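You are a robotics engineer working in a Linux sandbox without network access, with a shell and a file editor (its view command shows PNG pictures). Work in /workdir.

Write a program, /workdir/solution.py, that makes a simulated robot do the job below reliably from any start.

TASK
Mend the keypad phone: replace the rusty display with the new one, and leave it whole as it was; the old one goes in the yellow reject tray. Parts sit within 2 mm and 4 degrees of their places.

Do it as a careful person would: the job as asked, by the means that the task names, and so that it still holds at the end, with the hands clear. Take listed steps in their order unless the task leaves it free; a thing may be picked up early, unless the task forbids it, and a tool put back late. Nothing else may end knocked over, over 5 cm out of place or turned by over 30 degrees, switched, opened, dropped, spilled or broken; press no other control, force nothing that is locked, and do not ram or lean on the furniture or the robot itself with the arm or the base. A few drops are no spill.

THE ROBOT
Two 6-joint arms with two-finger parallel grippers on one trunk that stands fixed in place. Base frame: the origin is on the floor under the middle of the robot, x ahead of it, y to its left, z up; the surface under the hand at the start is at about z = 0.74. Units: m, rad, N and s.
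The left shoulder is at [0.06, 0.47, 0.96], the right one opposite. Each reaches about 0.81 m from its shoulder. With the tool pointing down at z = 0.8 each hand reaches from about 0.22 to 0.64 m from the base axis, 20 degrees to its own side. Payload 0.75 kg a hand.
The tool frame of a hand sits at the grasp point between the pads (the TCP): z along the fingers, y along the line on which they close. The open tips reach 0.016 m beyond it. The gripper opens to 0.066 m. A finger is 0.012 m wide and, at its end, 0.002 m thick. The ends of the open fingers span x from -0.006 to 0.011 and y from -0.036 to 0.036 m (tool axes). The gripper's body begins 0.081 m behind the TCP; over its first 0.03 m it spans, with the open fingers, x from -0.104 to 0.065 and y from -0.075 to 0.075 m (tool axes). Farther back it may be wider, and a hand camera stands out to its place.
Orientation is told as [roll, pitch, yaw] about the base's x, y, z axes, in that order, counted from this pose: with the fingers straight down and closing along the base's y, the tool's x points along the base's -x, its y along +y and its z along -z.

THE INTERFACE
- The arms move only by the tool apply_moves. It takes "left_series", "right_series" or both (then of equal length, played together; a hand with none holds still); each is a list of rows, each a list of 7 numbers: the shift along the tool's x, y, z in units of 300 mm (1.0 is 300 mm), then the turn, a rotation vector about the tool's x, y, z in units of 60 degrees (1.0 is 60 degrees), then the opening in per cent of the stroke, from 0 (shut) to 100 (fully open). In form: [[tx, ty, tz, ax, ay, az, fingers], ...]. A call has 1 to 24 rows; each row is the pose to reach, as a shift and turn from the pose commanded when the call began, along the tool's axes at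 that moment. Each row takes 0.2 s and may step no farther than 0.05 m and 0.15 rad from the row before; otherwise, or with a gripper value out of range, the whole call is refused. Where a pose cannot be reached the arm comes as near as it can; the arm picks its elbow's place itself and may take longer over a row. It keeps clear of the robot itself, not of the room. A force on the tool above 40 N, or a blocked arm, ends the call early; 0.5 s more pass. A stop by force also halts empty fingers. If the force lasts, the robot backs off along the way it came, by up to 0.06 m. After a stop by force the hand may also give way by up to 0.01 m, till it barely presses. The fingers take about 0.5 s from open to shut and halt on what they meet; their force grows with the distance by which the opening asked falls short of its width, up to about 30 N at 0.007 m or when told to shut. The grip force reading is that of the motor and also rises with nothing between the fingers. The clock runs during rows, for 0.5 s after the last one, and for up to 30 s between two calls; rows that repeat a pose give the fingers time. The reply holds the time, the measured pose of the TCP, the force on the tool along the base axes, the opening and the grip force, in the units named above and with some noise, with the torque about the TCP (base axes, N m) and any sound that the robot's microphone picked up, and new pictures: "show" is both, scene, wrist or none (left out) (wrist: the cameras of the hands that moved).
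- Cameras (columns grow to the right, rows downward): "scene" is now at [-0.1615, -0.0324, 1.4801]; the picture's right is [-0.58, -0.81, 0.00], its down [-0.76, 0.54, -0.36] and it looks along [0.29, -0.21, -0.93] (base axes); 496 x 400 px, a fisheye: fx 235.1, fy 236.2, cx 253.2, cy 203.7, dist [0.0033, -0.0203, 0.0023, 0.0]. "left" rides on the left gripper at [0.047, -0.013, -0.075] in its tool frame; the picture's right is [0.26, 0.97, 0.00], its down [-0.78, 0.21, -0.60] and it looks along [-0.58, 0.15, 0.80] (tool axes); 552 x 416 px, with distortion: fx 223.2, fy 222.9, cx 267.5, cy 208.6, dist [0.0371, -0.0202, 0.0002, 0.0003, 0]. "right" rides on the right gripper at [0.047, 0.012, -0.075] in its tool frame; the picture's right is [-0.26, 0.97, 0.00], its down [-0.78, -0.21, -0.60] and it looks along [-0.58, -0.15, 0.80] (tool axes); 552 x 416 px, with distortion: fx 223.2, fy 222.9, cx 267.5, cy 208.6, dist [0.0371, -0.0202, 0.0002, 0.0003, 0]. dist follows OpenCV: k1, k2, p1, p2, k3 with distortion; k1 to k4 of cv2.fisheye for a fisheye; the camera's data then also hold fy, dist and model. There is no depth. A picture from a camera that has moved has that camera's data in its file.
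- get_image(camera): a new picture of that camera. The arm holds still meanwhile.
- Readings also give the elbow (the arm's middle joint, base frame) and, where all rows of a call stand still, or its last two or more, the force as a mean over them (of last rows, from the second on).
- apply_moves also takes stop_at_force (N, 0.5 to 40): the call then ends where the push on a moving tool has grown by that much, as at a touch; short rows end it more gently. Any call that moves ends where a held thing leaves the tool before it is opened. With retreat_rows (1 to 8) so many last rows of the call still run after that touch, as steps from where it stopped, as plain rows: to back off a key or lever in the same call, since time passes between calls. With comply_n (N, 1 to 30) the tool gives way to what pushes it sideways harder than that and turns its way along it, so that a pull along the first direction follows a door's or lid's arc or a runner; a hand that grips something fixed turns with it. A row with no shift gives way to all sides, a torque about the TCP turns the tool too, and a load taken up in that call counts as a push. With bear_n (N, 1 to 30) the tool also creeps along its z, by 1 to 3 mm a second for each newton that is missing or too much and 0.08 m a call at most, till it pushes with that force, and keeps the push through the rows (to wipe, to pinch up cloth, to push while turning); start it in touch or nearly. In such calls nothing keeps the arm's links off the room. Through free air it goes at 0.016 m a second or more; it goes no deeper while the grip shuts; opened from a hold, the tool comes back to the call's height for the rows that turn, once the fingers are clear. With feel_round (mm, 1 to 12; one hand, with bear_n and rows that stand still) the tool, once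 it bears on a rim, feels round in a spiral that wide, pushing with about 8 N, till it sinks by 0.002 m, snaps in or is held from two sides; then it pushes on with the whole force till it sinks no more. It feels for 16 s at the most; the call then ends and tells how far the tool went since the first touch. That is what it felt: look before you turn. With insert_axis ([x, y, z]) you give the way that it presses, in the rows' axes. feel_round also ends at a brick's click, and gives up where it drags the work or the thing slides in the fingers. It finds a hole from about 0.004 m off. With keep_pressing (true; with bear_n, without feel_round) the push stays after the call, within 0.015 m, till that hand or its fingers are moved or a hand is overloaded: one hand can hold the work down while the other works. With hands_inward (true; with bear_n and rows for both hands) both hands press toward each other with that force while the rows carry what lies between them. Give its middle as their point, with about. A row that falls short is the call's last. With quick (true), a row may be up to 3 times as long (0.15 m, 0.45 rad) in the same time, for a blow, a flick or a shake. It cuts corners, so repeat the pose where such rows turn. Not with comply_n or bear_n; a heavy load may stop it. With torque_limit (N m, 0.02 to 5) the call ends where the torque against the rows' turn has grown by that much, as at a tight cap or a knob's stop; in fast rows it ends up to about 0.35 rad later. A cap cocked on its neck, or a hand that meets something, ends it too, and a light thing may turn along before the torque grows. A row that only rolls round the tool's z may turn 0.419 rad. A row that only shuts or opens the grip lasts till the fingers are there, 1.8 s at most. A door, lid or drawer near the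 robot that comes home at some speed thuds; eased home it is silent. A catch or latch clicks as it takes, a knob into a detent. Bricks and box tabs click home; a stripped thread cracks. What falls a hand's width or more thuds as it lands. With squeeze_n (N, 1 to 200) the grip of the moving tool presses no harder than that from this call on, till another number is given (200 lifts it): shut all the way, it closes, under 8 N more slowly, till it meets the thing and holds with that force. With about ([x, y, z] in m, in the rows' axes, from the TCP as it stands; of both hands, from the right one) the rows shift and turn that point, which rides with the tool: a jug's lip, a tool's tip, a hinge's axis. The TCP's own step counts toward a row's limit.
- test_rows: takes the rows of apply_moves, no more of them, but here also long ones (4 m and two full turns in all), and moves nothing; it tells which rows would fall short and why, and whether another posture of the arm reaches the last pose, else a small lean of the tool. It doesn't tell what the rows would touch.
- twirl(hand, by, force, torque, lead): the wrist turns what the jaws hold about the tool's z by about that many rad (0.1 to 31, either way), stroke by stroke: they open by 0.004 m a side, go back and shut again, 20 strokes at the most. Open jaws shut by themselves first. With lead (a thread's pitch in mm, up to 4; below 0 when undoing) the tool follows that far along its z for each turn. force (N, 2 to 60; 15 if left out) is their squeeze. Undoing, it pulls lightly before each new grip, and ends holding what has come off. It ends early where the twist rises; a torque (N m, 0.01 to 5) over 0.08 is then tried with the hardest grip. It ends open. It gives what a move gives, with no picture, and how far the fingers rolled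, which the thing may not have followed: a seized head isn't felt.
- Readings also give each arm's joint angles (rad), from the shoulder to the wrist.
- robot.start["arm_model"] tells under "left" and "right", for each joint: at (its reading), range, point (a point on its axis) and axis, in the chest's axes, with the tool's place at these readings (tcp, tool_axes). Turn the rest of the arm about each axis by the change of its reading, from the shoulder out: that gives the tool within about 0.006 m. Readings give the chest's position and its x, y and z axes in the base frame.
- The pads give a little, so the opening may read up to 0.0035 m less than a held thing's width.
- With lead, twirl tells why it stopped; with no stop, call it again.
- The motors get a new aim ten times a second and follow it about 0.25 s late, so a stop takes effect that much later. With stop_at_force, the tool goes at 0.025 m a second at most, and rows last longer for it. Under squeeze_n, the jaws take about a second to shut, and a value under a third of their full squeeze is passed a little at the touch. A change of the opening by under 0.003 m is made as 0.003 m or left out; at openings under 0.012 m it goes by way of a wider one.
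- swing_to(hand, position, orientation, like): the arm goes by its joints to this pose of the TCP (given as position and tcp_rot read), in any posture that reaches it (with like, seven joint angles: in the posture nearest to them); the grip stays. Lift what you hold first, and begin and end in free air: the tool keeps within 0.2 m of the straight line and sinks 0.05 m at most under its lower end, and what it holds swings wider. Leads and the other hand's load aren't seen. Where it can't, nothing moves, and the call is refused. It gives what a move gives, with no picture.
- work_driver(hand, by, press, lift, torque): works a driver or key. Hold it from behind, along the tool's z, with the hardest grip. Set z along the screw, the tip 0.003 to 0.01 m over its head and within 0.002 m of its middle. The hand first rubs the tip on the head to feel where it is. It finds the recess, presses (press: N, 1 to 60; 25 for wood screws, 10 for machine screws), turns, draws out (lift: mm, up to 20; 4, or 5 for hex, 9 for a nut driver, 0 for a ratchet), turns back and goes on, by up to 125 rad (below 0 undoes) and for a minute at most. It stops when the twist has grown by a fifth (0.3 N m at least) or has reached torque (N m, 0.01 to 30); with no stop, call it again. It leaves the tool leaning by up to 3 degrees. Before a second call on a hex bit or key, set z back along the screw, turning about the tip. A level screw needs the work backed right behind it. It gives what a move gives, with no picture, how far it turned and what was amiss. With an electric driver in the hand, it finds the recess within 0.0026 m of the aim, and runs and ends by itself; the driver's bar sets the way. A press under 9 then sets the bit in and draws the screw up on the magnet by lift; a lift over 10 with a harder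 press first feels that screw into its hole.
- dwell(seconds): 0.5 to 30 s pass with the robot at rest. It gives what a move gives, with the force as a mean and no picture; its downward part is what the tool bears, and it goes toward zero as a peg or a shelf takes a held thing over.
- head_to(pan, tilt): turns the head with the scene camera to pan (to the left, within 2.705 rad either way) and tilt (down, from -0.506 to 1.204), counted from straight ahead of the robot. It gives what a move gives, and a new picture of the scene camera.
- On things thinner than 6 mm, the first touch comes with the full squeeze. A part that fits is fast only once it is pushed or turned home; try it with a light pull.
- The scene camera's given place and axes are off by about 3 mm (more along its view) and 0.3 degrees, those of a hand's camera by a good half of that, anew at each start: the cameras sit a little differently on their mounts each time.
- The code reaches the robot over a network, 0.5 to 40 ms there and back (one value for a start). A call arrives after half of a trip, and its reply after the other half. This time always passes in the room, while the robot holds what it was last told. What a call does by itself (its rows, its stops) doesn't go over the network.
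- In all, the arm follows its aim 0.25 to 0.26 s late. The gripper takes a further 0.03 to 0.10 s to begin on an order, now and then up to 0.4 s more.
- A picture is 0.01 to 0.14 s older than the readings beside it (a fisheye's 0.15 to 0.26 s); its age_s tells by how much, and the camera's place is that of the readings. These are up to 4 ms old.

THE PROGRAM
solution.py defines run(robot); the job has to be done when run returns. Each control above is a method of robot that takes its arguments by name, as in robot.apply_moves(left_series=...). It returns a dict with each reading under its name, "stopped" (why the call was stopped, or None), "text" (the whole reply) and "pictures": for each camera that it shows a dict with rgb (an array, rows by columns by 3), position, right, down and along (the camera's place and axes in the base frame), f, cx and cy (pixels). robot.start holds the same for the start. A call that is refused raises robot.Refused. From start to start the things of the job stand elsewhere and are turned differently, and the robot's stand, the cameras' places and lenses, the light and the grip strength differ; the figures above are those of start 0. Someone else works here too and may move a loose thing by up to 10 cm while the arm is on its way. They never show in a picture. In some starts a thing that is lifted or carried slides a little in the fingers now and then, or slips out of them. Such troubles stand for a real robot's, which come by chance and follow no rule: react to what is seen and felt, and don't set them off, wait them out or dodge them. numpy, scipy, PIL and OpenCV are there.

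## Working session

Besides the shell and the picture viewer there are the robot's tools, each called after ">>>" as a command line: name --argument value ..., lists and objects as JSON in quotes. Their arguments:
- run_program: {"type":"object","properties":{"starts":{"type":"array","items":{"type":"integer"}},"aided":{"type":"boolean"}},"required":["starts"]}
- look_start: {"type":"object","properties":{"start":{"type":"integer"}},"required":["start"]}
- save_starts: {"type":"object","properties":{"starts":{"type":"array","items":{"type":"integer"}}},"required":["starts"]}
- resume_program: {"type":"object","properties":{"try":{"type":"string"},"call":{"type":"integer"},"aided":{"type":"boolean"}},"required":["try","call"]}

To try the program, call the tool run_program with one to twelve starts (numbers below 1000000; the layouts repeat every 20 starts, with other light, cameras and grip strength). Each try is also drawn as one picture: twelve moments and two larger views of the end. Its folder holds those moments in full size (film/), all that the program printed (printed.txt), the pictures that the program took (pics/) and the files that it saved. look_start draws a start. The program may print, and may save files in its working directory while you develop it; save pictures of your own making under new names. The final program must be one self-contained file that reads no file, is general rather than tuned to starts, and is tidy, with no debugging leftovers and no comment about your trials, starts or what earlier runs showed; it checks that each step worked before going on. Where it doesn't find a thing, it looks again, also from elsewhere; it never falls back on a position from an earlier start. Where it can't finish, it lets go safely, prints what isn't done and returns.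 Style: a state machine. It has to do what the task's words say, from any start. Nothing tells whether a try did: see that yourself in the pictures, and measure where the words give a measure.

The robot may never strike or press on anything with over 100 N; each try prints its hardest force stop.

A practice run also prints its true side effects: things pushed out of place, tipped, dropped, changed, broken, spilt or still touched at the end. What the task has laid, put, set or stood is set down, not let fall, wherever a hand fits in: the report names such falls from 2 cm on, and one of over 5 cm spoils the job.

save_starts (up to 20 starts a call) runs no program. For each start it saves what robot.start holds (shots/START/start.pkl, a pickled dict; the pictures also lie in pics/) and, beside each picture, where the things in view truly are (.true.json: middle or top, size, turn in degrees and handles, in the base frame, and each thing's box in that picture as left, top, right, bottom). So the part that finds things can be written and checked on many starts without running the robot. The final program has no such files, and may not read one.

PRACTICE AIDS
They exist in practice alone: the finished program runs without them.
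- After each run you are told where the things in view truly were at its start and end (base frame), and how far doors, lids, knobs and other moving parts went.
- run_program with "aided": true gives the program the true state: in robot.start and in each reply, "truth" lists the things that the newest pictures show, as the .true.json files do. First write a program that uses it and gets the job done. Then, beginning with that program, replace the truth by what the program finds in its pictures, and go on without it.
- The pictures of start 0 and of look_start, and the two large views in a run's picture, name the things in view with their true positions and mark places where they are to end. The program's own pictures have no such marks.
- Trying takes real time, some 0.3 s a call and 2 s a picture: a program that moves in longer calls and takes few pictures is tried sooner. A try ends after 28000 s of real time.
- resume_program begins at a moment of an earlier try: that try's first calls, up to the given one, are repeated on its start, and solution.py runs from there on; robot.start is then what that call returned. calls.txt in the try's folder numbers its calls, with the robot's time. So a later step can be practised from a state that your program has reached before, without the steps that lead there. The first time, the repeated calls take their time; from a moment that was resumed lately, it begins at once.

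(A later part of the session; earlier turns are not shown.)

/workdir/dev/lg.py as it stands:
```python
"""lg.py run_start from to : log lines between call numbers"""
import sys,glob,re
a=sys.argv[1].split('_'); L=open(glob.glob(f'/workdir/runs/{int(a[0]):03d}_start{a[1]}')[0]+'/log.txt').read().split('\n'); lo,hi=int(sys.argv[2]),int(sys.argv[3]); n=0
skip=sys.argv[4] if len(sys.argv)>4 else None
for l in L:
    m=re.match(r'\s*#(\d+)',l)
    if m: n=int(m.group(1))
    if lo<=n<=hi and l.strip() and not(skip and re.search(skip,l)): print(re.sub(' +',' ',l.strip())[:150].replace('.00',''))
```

```bash
cd /workdir && python3 dev/lg.py 28_8 360 425 'move|== look' | cut -c1-140 | awk 'NR<=70'; python3 dev/ov.py x 28_8:362 28_8:385 28_8:402 28_11:352 28_6:280 28_9:580
```

```text
#362 == recover board > rails
-- release
open 48.0 -> 47.9 [416.62 -106.96 790.78 | 1 -5 39] f [0.2 0.5 0.1]
#367 board ok 1/214 n13 [427.83 -108.23 744.75 | 278 -0 38] T[ 428 -107] z740 y0 t16
#367 == salvage board > rails
#368 jig ok 0.95/305 n1 [432.66 -61.60 740.14 | 1 5 37] T[435 -60] z766 y0 t0
#368 rails ok 1/83 n1 [409.93 -262.55 741.54 | 6 -2 36]
grasps 0
#368 == nudge board > rails
pushes 93 5.7 [65.96 -1.94 -3.80 | -278 0 -38] [-72. -3. -0.] 5.8 [65.96 -1.94 -3.80 | -278 0 -38] [-57. -2. -0.]
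open 0 -> 0.0 [401.21 -106.04 870.58 | -1 -0 37] f [ 0.9 0.7 -0.2]
#372 board ok 1/81 n1 [428.35 -110.55 747.17 | 304 -6 39] T[ 428 -107] z740 y0 t16
-- touch_down
steer [-0.78 -0.86 -1.98 | -6 5 4] f [-2. -1.2 0.8]
steer [0.18 -0.28 -0.68 | -2 1 3] f [0.3 1. 0.6]
steer [0.08 -0.41 0.62 | -4 1 3] f [0.6 0.4 1.4]
steer [-0.58 0.38 0.73 | -5 6 2] f [-4.6 -3.4 1.2]
steer [-0.37 0.36 0.14 | -7 6 2] f [-4.2 -3. 0.1]
steer [0.86 1.21 0.54 | -5 5 2] f [-3.4 -2.7 0.4]
open 66.0 -> 66.0 [351.53 -112.92 823.14 | 1 -3 38] f [ 0.7 1.5 -0.8]
#393 board ok 1/214 n13 [361.08 -119 743.51 | 209 2 37] T[ 362 -116] z740 y0 t12
#393 == salvage board > rails
#394 jig ok 0.93/253 n1 [432.11 -61.19 739.86 | -1 2 36] T[435 -60] z766 y0 t0
#394 rails ok 0.88/91 n1 [408.88 -262.26 741.02 | 1 -1 37]
grasps 10 5.6 [-46 0 1.80 | 0 0 0] 6.0 [-46 0 2.96 | 0 -250 0]
open 48.0 -> 47.9 [351.11 -113.16 823.25 | -2 -1 36] f [ 1.4 0.6 -0.5]
#397 board ok 1/214 n1 [361.44 -118.68 744.19 | 208 -9 36] T[ 362 -116] z740 y0 t12
#399 board ok 1/214 n1 [361.47 -118.92 744.95 | 207 -9 35] T[ 362 -116] z740 y0 t12
#401 board ok 1/214 n1 [361.47 -118.85 745.03 | 207 -9 35] T[ 362 -116] z740 y0 t12
steer [0.32 -0.88 0.05 | 2 -1 2] f [-1.3 -1.3 1.3]
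#403 board ok 1/214 n1 [361.63 -118.90 745.07 | 207 -9 36] T[ 362 -116] z740 y0 t12
open 0 -> 0.0 [316.44 -121.03 746.46 | 211 -12 40] f [ 0.7 1.1 -0.6]
PRINT board to rails: the fingers did not close on it
#404 == recover board > rails
-- release
open 48.0 -> 47.6 [315.58 -121.79 746.45 | 208 -7 39] f [-0.5 -0.8 -0.2]
#409 board ok 1/214 n13 [361.25 -118.57 743.50 | 216 2 36] T[ 362 -116] z740 y0 t12
#409 == salvage board > rails
#410 jig ok 1/133 n1 [432.29 -60.78 739.92 | -1 3 36] T[435 -60] z766 y0 t0
#410 rails ok 0.88/94 n1 [408.95 -261.92 741.19 | 0 1 37]
grasps 10 5.6 [-46 0 1.80 | 0 0 0] 6.0 [-46 0 2.96 | 0 -250 0]
open 48.0 -> 47.6 [337.88 -121.07 824.68 | -1 -3 36] f [ 0.4 -0.2 -0.2]
#413 board ok 1/214 n1 [360.90 -118.85 744.47 | 205 -4 39] T[ 362 -116] z740 y0 t12
#415 board ok 0.99/214 n1 [360.68 -118.74 744.79 | 202 -3 38] T[ 362 -116] z740 y0 t12
#417 board ok 0.99/214 n1 [360.73 -118.68 744.86 | 201 -2 38] T[ 362 -116] z740 y0 t12
steer [-0.24 -0.24 0.43 | -2 3 2] f [-1.3 -2.4 1.5]
#419 board ok 0.99/214 n1 [360.81 -118.77 744.84 | 201 -2 38] T[ 362 -116] z740 y0 t12
open 0 -> 0.0 [314.13 -121.68 747.79 | 200 -248 9] f [ 0.7 -0.2 -0.7]
PRINT board to rails: the fingers did not close on it
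#420 == recover board > rails
-- release
open 48.0 -> 47.6 [314.33 -122.76 747.46 | 194 -247 4] f [-1.2 -1.9 -0.8]
#425 board ok 1/214 n13 [360.98 -118.71 743.42 | 210 1 36] T[ 362 -116] z740 y0 t12
#425 == salvage board > rails
```

View /workdir/pics/v.png

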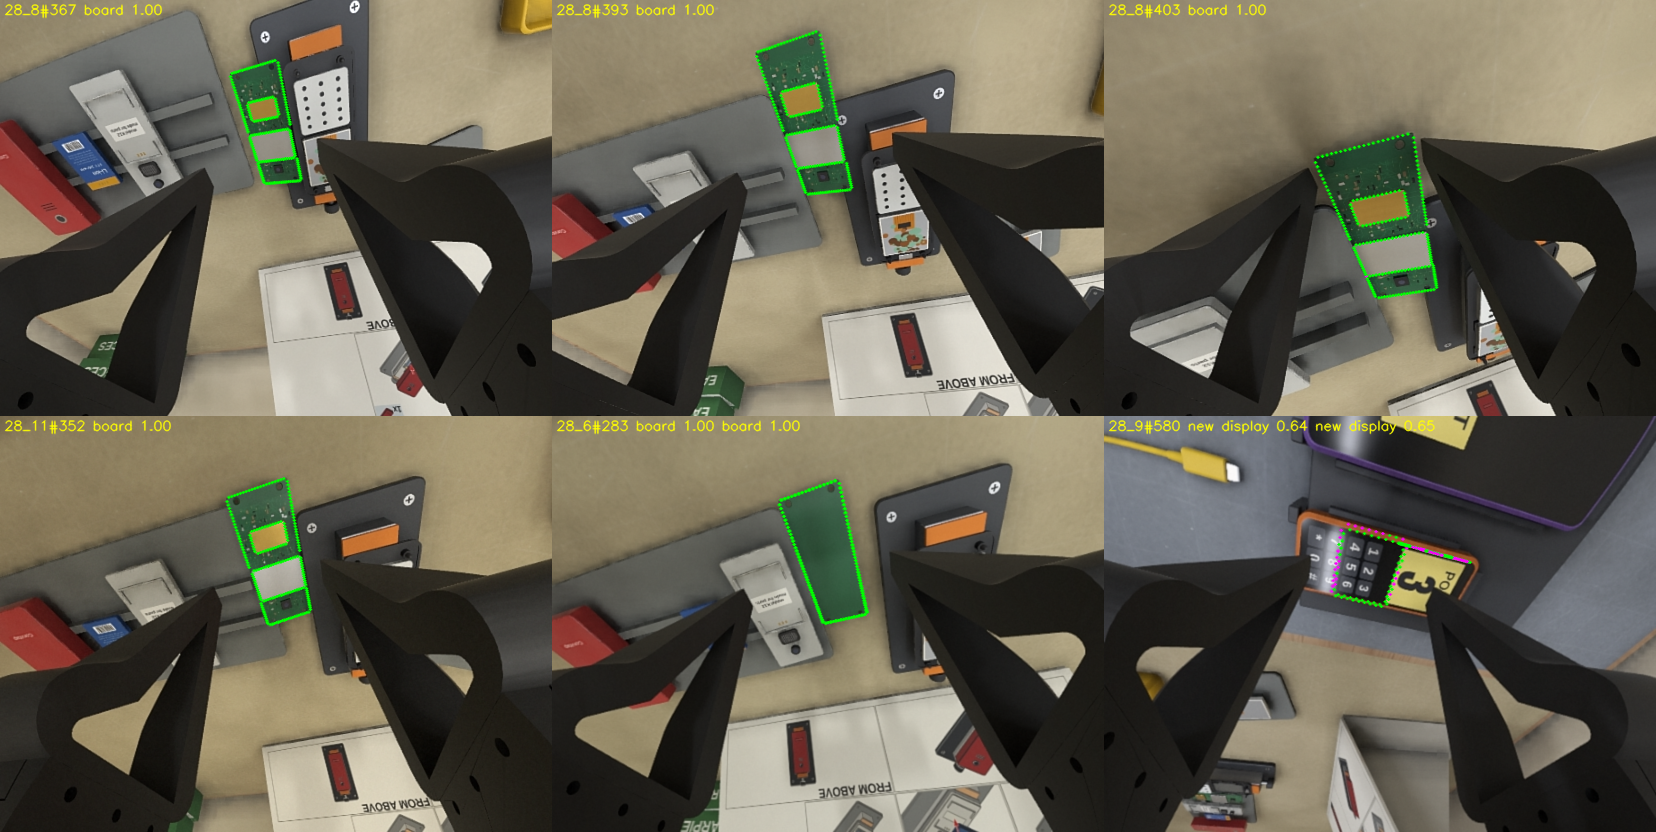

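```bash
cd /workdir && python3 dev/lg.py 28_9 560 598 'move|steer' | cut -c1-130; python3 dev/lg.py 28_0 35 46 'steer' | cut -c1-130;  python3 dev/lg.py 28_6 278 284 'move|steer' | cut -c1-130
```

```text
#563 new display^ NO 0.51/76 n13 [413.47 -212.68 751.93 | -0 92 -35] T[493 17] z755 y15 t0
#563 new display^ NO 0.51/76 n29 [413.47 -212.68 751.93 | -0 92 -35] T[493 17] z755 y15 t0
#567 new display^ NO 0.49/76 n13 [600.92 311.28 755.72 | 42 6 3140] T[493 17] z755 y15 t0
#567 new display^ NO 0.53/76 n29 [597.80 314.20 754.51 | 180 -364 1587] T[493 17] z755 y15 t0
#572 new display^ NO 0.50/76 n13 [412.34 -211.10 753.02 | 98 -4 3109] T[493 17] z755 y15 t0
#572 new display^ NO 0.50/76 n29 [412.34 -211.10 753.02 | 98 -4 3109] T[493 17] z755 y15 t0
#574 new display^ NO 0.51/76 n13 [411.19 -215.47 754.03 | 2 7 -35] T[493 17] z755 y15 t0
#574 new display^ NO 0.51/76 n29 [411.19 -215.47 754.03 | 2 7 -35] T[493 17] z755 y15 t0
#578 new display^ ok 0.66/71 n13 [583.98 225.67 773.85 | -8 11 -1569] T[493 17] z755 y15 t0
#578 new display^ ok 0.66/71 n29 [583.98 225.67 773.85 | -8 11 -1569] T[493 17] z755 y15 t0
#580 new display^ ok 0.64/76 n13 [583.13 227.24 776.73 | 63 19 -1557] T[493 17] z755 y15 t0
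#580 new display ok 0.65/165 n29 [620.95 248.23 764.08 | 1028 1011 -1303] T[493 17] z755 y15 t0
#583 new display^ ok 0.61/76 n13 [623.71 220.69 758.02 | -8 -175 3133] T[493 17] z755 y15 t0
#583 new display^ ok 0.79/28 n29 [619.72 219.53 764.03 | 855 -861 1368] T[493 17] z755 y15 t0
#583 == salvage new display > jig
grasps 0
#584 == nudge new display > jig
pushes 0
PRINT new display to jig: there is no room to grip or push it
#584 == recover new display > jig
-- release
open 53.0 -> 51.7 [617.66 267.67 809.18 | -118 -113 -1499] f [ 1.7 -0.2 -0.8]
#587 == look new display > jig
#589 new display^ NO 0.55/76 n13 [621.85 216.31 755.93 | 53 -5 -12] T[493 17] z755 y15 t0
#589 new display ok 0.64/187 n29 [618.35 237.06 759.29 | 705 722 -1461] T[493 17] z755 y15 t0
#591 new display^ NO 0.54/76 n13 [622.86 215.80 755.58 | -21 -94 3138] T[493 17] z755 y15 t0
#591 new display ok 0.63/187 n29 [607.06 236.97 759.59 | 699 712 -1464] T[493 17] z755 y15 t0
#591 == salvage new display > jig
grasps 0
#592 == nudge new display > jig
pushes 0
PRINT new display to jig: there is no room to grip or push it
#592 == recover new display > jig
-- release
open 53.0 -> 51.7 [618.69 261.68 803.26 | -197 -197 -1587] f [ 4.6 -1. -0.8]
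#595 == look new display > jig
#597 new display^ ok 0.61/76 n13 [625.06 223.64 757.10 | 87 206 -3110] T[493 17] z755 y15 t0
#597 new display^ ok 0.68/28 n29 [620.40 221.40 763.35 | 1162 872 -1430] T[493 17] z755 y15 t0
PRINT new display to jig: the left arm does not reach that far
#597 == recover new display > jig
-- release
open 53.0 -> 51.7 [608.46 254.09 808.88 | -72 -83 -1592] f [ 3.6 -1.2 -0.4]
#35 == look cover > rails
move [-0.38 0.90 1.06 | 1 -2 -4] f [ 0.4 1. -2.4]
#37 cover^ ok 1/108 n13 [380.99 -192.23 754.78 | -363 106 -190] T[ 385 -183] z740 y171 t155
#37 cover^ ok 1/108 n29 [380.99 -192.23 754.78 | -363 106 -190] T[ 385 -183] z740 y171 t155
move [-1.11 -0.50 -0.14 | 5 1 -5] f [2.1 2.2 0. ]
#39 cover^ ok 1/108 n13 [382.26 -193.26 750.54 | -416 49 -185] T[ 385 -183] z740 y171 t155
#39 cover^ ok 1/108 n29 [382.26 -193.26 750.54 | -416 49 -185] T[ 385 -183] z740 y171 t155
#39 == salvage cover > rails
#40 jig ok 0.99/108 n1 [385.22 -117.06 739.04 | 2 -0 -34] T[ 385 -110] z766 y0 t0
#40 rails ok 1/81 n1 [348.12 -315.85 741.77 | 0 1 -35]
grasps 4 3.5 [46 0 7.25 | 0 500 0] 4.1 [46 -0 7.25 | 777 -0 3044]
open 61.0 -> 61.2 [355.20 -187.30 835.77 | 7 2 -212] f [ 1.8 1.1 -1.2]
move [-0.15 -0.83 -1.20 | -1 2 0] f [-5.2 -3.2 -0.3]
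move [-0.68 -0.30 -1.62 | -6 4 1] f [-2.4 -1.3 1. ]
#44 cover^ ok 1/76 n1 [385.76 -186.61 751.97 | -427 33 -192] T[ 385 -183] z740 y171 t155
PRINT cover to rails: the right arm does not reach that far
#44 == recover cover > rails
-- release
open 61.0 -> 61.2 [429.67 -187.52 782.87 | -370 545 -284] f [-1.5 -2.1 -0.1]
move [-0.40 -0.47 -3.08 | -4 8 0] f [ 0.6 -0.3 -1.3]
#280 == look board > rails
open 66.0 -> 66.0 [306.30 -194.73 822.22 | -0 4 53] f [ 0.3 -0.9 -1.3]
#283 board^ ok 1/116 n13 [332.19 -190.36 739.58 | 43 3 93] T[ 333 -191] z740 y182 t180
#283 board^ ok 1/116 n29 [332.19 -190.36 739.58 | 43 3 93] T[ 333 -191] z740 y182 t180
#283 == salvage board > rails
#284 jig ok 0.98/191 n1 [379.32 -106.22 739.64 | 3 -7 56] T[ 385 -110] z766 y0 t0
#284 rails NO 0.57/112 n2 [360.33 -249.08 741.91 | -1 11 92]
#284 rails ok 0.85/117 n3 [364.45 -291.84 740.99 | 1 1 93]
grasps 0
#284 == nudge board > rails
pushes 0
PRINT board to rails: there is no room to grip or push it
#284 == recover board > rails
-- release
open 48.0 -> 48.0 [306.83 -194.72 822.62 | -0 2 54] f [ 0.1 1.1 -0.8]
```

```bash
cd /workdir && grep -n ' jig ' runs/028_start11/log.txt | awk '{print $2,$5,$(NF-4),$(NF-3)}' | tr '\n' ';'; echo; python3 dev/lg.py 28_11 318 348 'steer' | cut -c1-150; python3 dev/ov.py x 28_11:322 28_11:342 28_11:400
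```

```text
#9 1.00/211 385 -110];#38 1.00/135 385 -110];#97 0.99/188 385 -110];#226 0.99/192 385 -110];#252 1.00/146 385 -110];#311 0.75/315 385 -104];#333 0.94/185 385 -104];#353 0.99/155 385 -104];#369 0.92/161 385 -104];#385 0.91/175 385 -104];#407 0.85/200 385 -104];
#328 == look board > rails
move [-0.46 -0.62 -1.21 | -1 -2 -1] f [ 0. 0. -1.2]
move [-2.26 -0.74 2.85 | 1 2 2] f [ 1.8 2.9 -0.7]
open 66.0 -> 66.0 [308.02 -178.78 829.89 | 0 2 -117] f [ 1.4 1. -1.2]
#332 board ok 1/214 n13 [329.11 -173.76 743.10 | -196 -5 -9] T[ 329 -173] z740 y-1 t10
#332 == salvage board > rails
#333 jig ok 0.94/185 n1 [384.46 -109.76 739.43 | 6 -3 9] T[ 385 -104] z766 y-1 t0
#333 rails ok 1/100 n1 [356.03 -309.69 741.32 | 3 6 10]
grasps 9 5.5 [-46 0 1.80 | 0 0 0] 5.6 [-46 0 2.56 | 0 250 0]
open 48.0 -> 48.0 [307.58 -179.22 829.99 | -2 4 -117] f [ 1.1 0.8 -1.2]
move [-0.58 -0.59 -2.20 | -3 1 -0] f [-1.1 -2.6 1.3]
#336 board ok 1/214 n1 [329.73 -173.80 743.39 | -181 -4 -7] T[ 329 -173] z740 y-1 t10
move [-1.11 -0.62 -0.66 | 1 1 0] f [0.3 0.8 1. ]
#338 board ok 1/214 n1 [329.86 -173.73 743.50 | -178 -4 -7] T[ 329 -173] z740 y-1 t10
move [-1.16 -0.14 -0.83 | -2 1 0] f [0.1 0.2 1.9]
#340 board ok 1/214 n1 [329.88 -173.53 743.59 | -177 -4 -7] T[ 329 -173] z740 y-1 t10
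#342 board ok 1/214 n1 [329.81 -173.64 743.60 | -177 -3 -6] T[ 329 -173] z740 y-1 t10
#344 board ok 0.99/214 n1 [329.72 -173.59 743.51 | -177 -3 -6] T[ 329 -173] z740 y-1 t10
open 0 -> 40.8 [283.28 -173.44 744.71 | -179 -1 -2] f [1.5 0.9 0.8]
#346 board ok 1/196 n1 [329.94 -174.09 743.90 | -183 -1 -2] T[ 329 -173] z740 y-1 t11
-- lift
## STOP stopped in row 3 (right hand): the held thing left the tool; the commanded pose is now the measured one
PRINT board to rails: the right arm stopped: stopped in row 3 (right hand): the held thing left the tool; the commanded pose is now the measured one
#347 == recover board > rails
-- release
open 48.0 -> 47.8 [282.57 -172.43 746.51 | -178 1 1] f [-0.3 -0.4 -1.9]
move [2.05 3.09 6.64 | 9 -8 -0] f [ 0.1 0.8 -1.2]
```

View /workdir/pics/v.png

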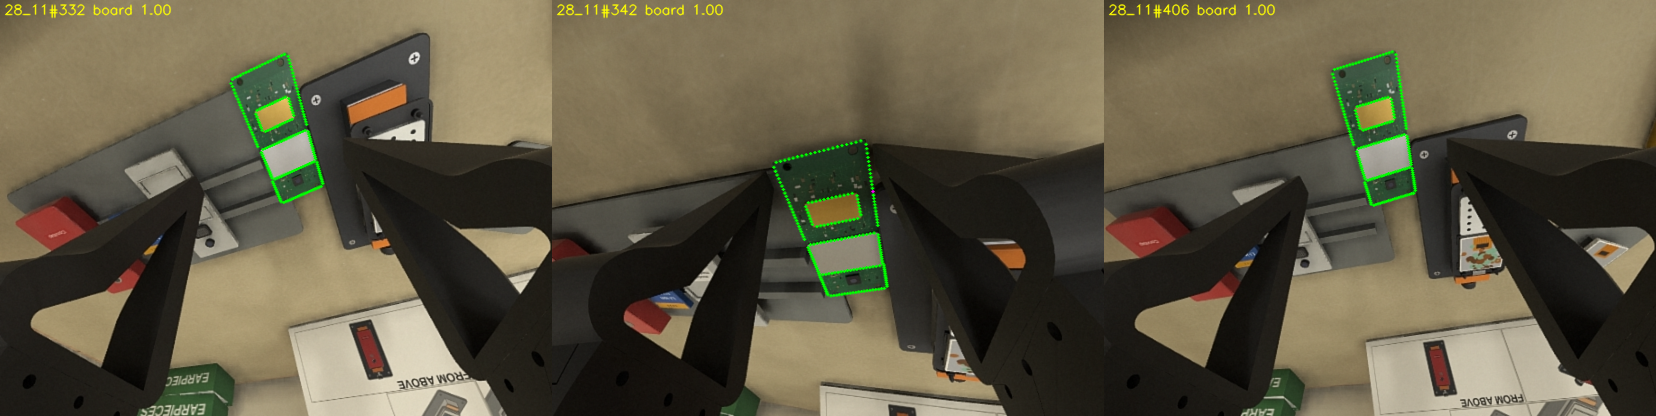

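```bash
cd /workdir && python3 dev/lg.py 28_11 250 312 'steer|^move.*f \[ ?-?[0-3]\.[0-9]? +-?[0-3]\.' | cut -c1-125 | head -60; grep -h ' jig ' runs/028_start[06789]/log.txt | awk '{print $(NF-4),$(NF-3)}' | uniq -c | tr '\n' ';'
```

```text
#251 chassis ok 0.98/204 n13 [318.03 -151.10 742.74 | 152 -49 -140] T[ 317 -151] z740 y-8 t8
#251 == salvage chassis > rails
#252 jig ok 1/146 n1 [384.85 -109.68 739.05 | 4 -8 6] T[ 385 -110] z766 y0 t0
#252 rails ok 0.91/98 n1 [356.46 -309.73 740.54 | 2 -1 10]
grasps 20 1.3 [-28 0 1.50 | 0 0 0] 1.7 [-28 0 2.66 | 0 250 0]
open 55.0 -> 54.8 [308.63 -165.55 822.58 | 2 -0 16] f [ 0.8 0.4 -0.3]
move [-0.80 0.48 -0.18 | -3 2 -7] f [0.3 0. 1.2]
#255 chassis ok 1/204 n1 [318.64 -151.09 743.84 | 147 -44 -140] T[ 317 -151] z740 y-8 t8
move [0.12 0.63 1.15 | -1 -5 1] f [-0.7 -0.7 -0.1]
#257 chassis ok 0.96/204 n1 [318.65 -151.12 744.21 | 145 -44 -141] T[ 317 -151] z740 y-8 t8
move [0.90 0.61 0.27 | 1 -4 1] f [-0.7 -1.9 1.4]
#259 chassis ok 0.95/204 n1 [318.76 -151.18 744.23 | 145 -45 -141] T[ 317 -151] z740 y-8 t8
#261 chassis ok 0.93/202 n1 [318.92 -151.21 744.05 | 143 -44 -141] T[ 317 -151] z740 y-8 t8
open 0 -> 44.8 [291.97 -147.78 745.22 | 151 -50 -140] f [-0.5 -1.3 -0.7]
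#263 chassis ok 0.91/183 n1 [318.92 -151.37 744.37 | 149 -43 -141] T[ 317 -152] z740 y-8 t8
-- lift
move [0.42 0.63 0.90 | 2 -2 1] f [ 1.6 -0.1 -2. ]
move [-0.08 0.24 -0.55 | 0 0 2] f [ 1.3 1.5 -4.8]
#265 == put_aside chassis > rails
aside rails [356.09 -274.76 755.60 | 2 -1 10]
#265 == lay chassis > rails
## heard: pop
move [2.02 -0.01 0.25 | 5 1 -1] f [-0.3 -1.3 -3.3]
move [-0.99 -1.74 0.90 | -3 -2 5] f [ 2. 2.2 -2.5]
#268 chassis NO 0.36/185 n8 [351.16 -277.46 793.91 | -15 3 -42] T[ 353 -276] z768 y1 t20
#268 rails ok 1/75 n1 [354.95 -310.22 741.17 | 1 1 11]
-- touch_down
move [-1.18 0.94 0.49 | -0 3 -8] f [0.2 0. 3.2]
-- release
open 55.0 -> 54.8 [326.49 -276.68 755.51 | -4 6 11] f [-0.8 0.3 -0.6]
move [0.31 0.06 0.17 | 1 -3 1] f [ 0. -0.5 -2.5]
#278 == look chassis > rails
move [0.36 0.08 1.50 | -2 3 0] f [ 0.5 0. -1.4]
#280 chassis ok 1/204 n13 [354.28 -274.81 753.93 | 15 -7 14] T[ 354 -275] z755 y0 t0
#281 rails ok 1/107 n1 [355.11 -309.93 741.13 | 1 0 9]
#281 == look board > rails
move [-0.82 -0.78 0.98 | 1 0 -3] f [-2.8 -1.2 -0.2]
#283 board ok 1/214 n13 [384.87 -103.98 773.66 | -90 -12 -13] T[ 385 -104] z772 y-1 t5
#283 == pick board > rails
plan right 0 [360.21 -214.89 756.19 | 1 0 9]
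open 48.0 -> 47.6 [358.64 -112.57 851.71 | -6 3 8] f [-0.3 1.2 -0.6]
move [-1.33 1.01 0.90 | 2 1 -1] f [-2. -3.3 0.5]
#286 board ok 1/214 n1 [385.01 -104.19 773.58 | -88 -5 -11] T[ 385 -104] z772 y-1 t5
move [0.89 -0.41 -0.78 | -4 0 -1] f [0.9 1. 1.2]
#288 board ok 1/214 n1 [385.15 -103.87 773.86 | -85 -2 -12] T[ 385 -104] z772 y-1 t5
move [-0.37 -0.31 -0.67 | 1 -1 1] f [0. 1. 1.9]
#290 board ok 1/214 n1 [385.30 -104.22 773.94 | -85 -2 -12] T[ 385 -104] z772 y-1 t5
#292 board ok 1/209 n1 [385.16 -104.21 773.61 | -84 -2 -11] T[ 385 -104] z772 y-1 t5
#294 board ok 1/211 n1 [384.94 -103.87 773.95 | -85 -2 -11] T[ 385 -104] z772 y-1 t5
#296 board ok 1/211 n1 [384.94 -103.83 773.95 | -85 -2 -11] T[ 385 -104] z772 y-1 t5
#298 board ok 1/211 n1 [385.07 -103.99 773.89 | -84 -2 -11] T[ 385 -104] z772 y-1 t5
seen board pick [-0.51 1.69 -0.22 | -12 -15 -15] 0.42
open 0 -> 40.8 [375.26 -104.19 772.40 | -91 4 -10] f [ 0.8 -0.2 0.4]
#300 board ok 0.99/199 n1 [385.18 -104.08 774.04 | -89 -1 -11] T[ 385 -104] z773 y-1 t3
-- lift
move [0.77 0.71 0.52 | -0 0 -1] f [ 1.1 1.1 -1.6]
move [-0.97 -0.79 -0.40 | -0 1 -1] f [ 2.6 4. -1.3]
#302 == lay board > rails
move [1.44 -1.48 0.79 | -6 2 2] f [ 2.4 3.1 -1.4]
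move [1.36 2.62 0.38 | 3 -6 -6] f [ 2.5 1.7 -1.7]
    135 385 -110];     44 435 -110];     12 T[435 -60];     13 435 -210];
```

```bash
cd /workdir && cat > /tmp/st.py <<'E'
import re,glob,numpy as np,collections
D=collections.defaultdict(list)
for f in sorted(glob.glob('/workdir/runs/02[4578]_*/log.txt')):
    for l in open(f):
        m=re.match(r'\s+#(\d+) ([a-z ]+)(\^?) (ok|NO) ([\d.]+)/(\d+) n(\d+) \[(\S+) (\S+) (\S+) \|.*T\[ *(-?\d+) +(-?\d+)\] z(\d+) y(\S+) t(\d+)',l)
        if m and int(m[7]) not in(1,2,8):
            e=np.hypot(float(m[8])-int(m[11]),float(m[9])-int(m[12])); good=e<25 and ((int(m[15])>90)==bool(m[3]))
            D[m[2],good].append((float(m[5]),int(m[6]),f.split('/')[3].replace('start','')[1:]+'#'+m[1]+m[3]+' t'+m[15]))
for k in sorted(D):
    v=sorted(set(D[k]),reverse=not k[1]); print(k,len(v),[f'{a:.2f}/{b} {c}' for a,b,c in v[:5]])
E
python3 /tmp/st.py
```

```text
('battery', np.False_) 2 ['0.87/84 28_9#154^ t79', '0.40/84 28_9#154^ t79']
('battery', True) 101 ['0.82/94 27_6#104 t14', '0.85/98 28_6#109 t1', '0.85/118 28_0#209 t88', '0.86/118 28_0#204 t88', '0.89/118 28_11#117 t90']
('board', True) 115 ['0.79/200 24_3#705 t8', '0.86/199 24_3#707 t1', '0.90/198 24_4#132 t4', '0.91/199 24_3#1184 t1', '0.95/119 28_7#497 t11']
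('chassis', False) 4 ['0.92/96 28_7#200^ t164', '0.83/204 28_7#246 t91', '0.80/96 27_11#318^ t41', '0.75/167 28_0#929 t41']
('chassis', True) 113 ['0.27/180 28_0#379 t27', '0.80/204 25_3#77 t0', '0.84/96 28_7#226^ t166', '0.88/204 24_3#76 t0', '0.88/204 28_8#278 t90']
('cover', False) 1 ['0.78/179 27_0#37 t154']
('cover', True) 141 ['0.19/145 24_4#534 t21', '0.19/145 24_4#539 t18', '0.19/152 24_4#544 t18', '0.20/144 24_4#559 t18', '0.20/144 24_4#569 t19']
('jig', True) 25 ['0.93/224 25_4#9 t0', '0.97/205 25_3#9 t0', '0.98/201 24_3#9 t0', '0.98/212 25_7#9 t0', '0.98/214 28_7#9 t0']
('new display', np.False_) 183 ['0.97/187 24_3#241 t0', '0.97/187 24_3#228 t0', '0.87/31 28_7#669 t0', '0.79/28 28_9#583^ t0', '0.77/30 28_0#623^ t0']
('new display', True) 74 ['0.77/187 24_3#357 t2', '0.79/177 28_0#637 t0', '0.80/187 24_3#385 t0', '0.81/165 28_7#678 t0', '0.85/187 28_7#712 t0']
('reject tray', True) 25 ['0.58/67 28_7#625 t0', '0.88/76 28_7#578 t0', '0.88/91 25_3#139 t0', '0.92/71 24_3#188 t0', '0.93/89 24_3#141 t0']
('rusty display', False) 3 ['0.66/165 25_3#172 t180', '0.42/165 25_3#167 t180', '0.33/165 25_3#163 t180']
('rusty display', True) 46 ['0.75/187 24_3#147 t0', '0.84/187 25_3#143 t0', '0.85/187 24_3#221 t0', '0.91/187 24_3#193 t0', '0.93/165 28_9#529 t15']
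```

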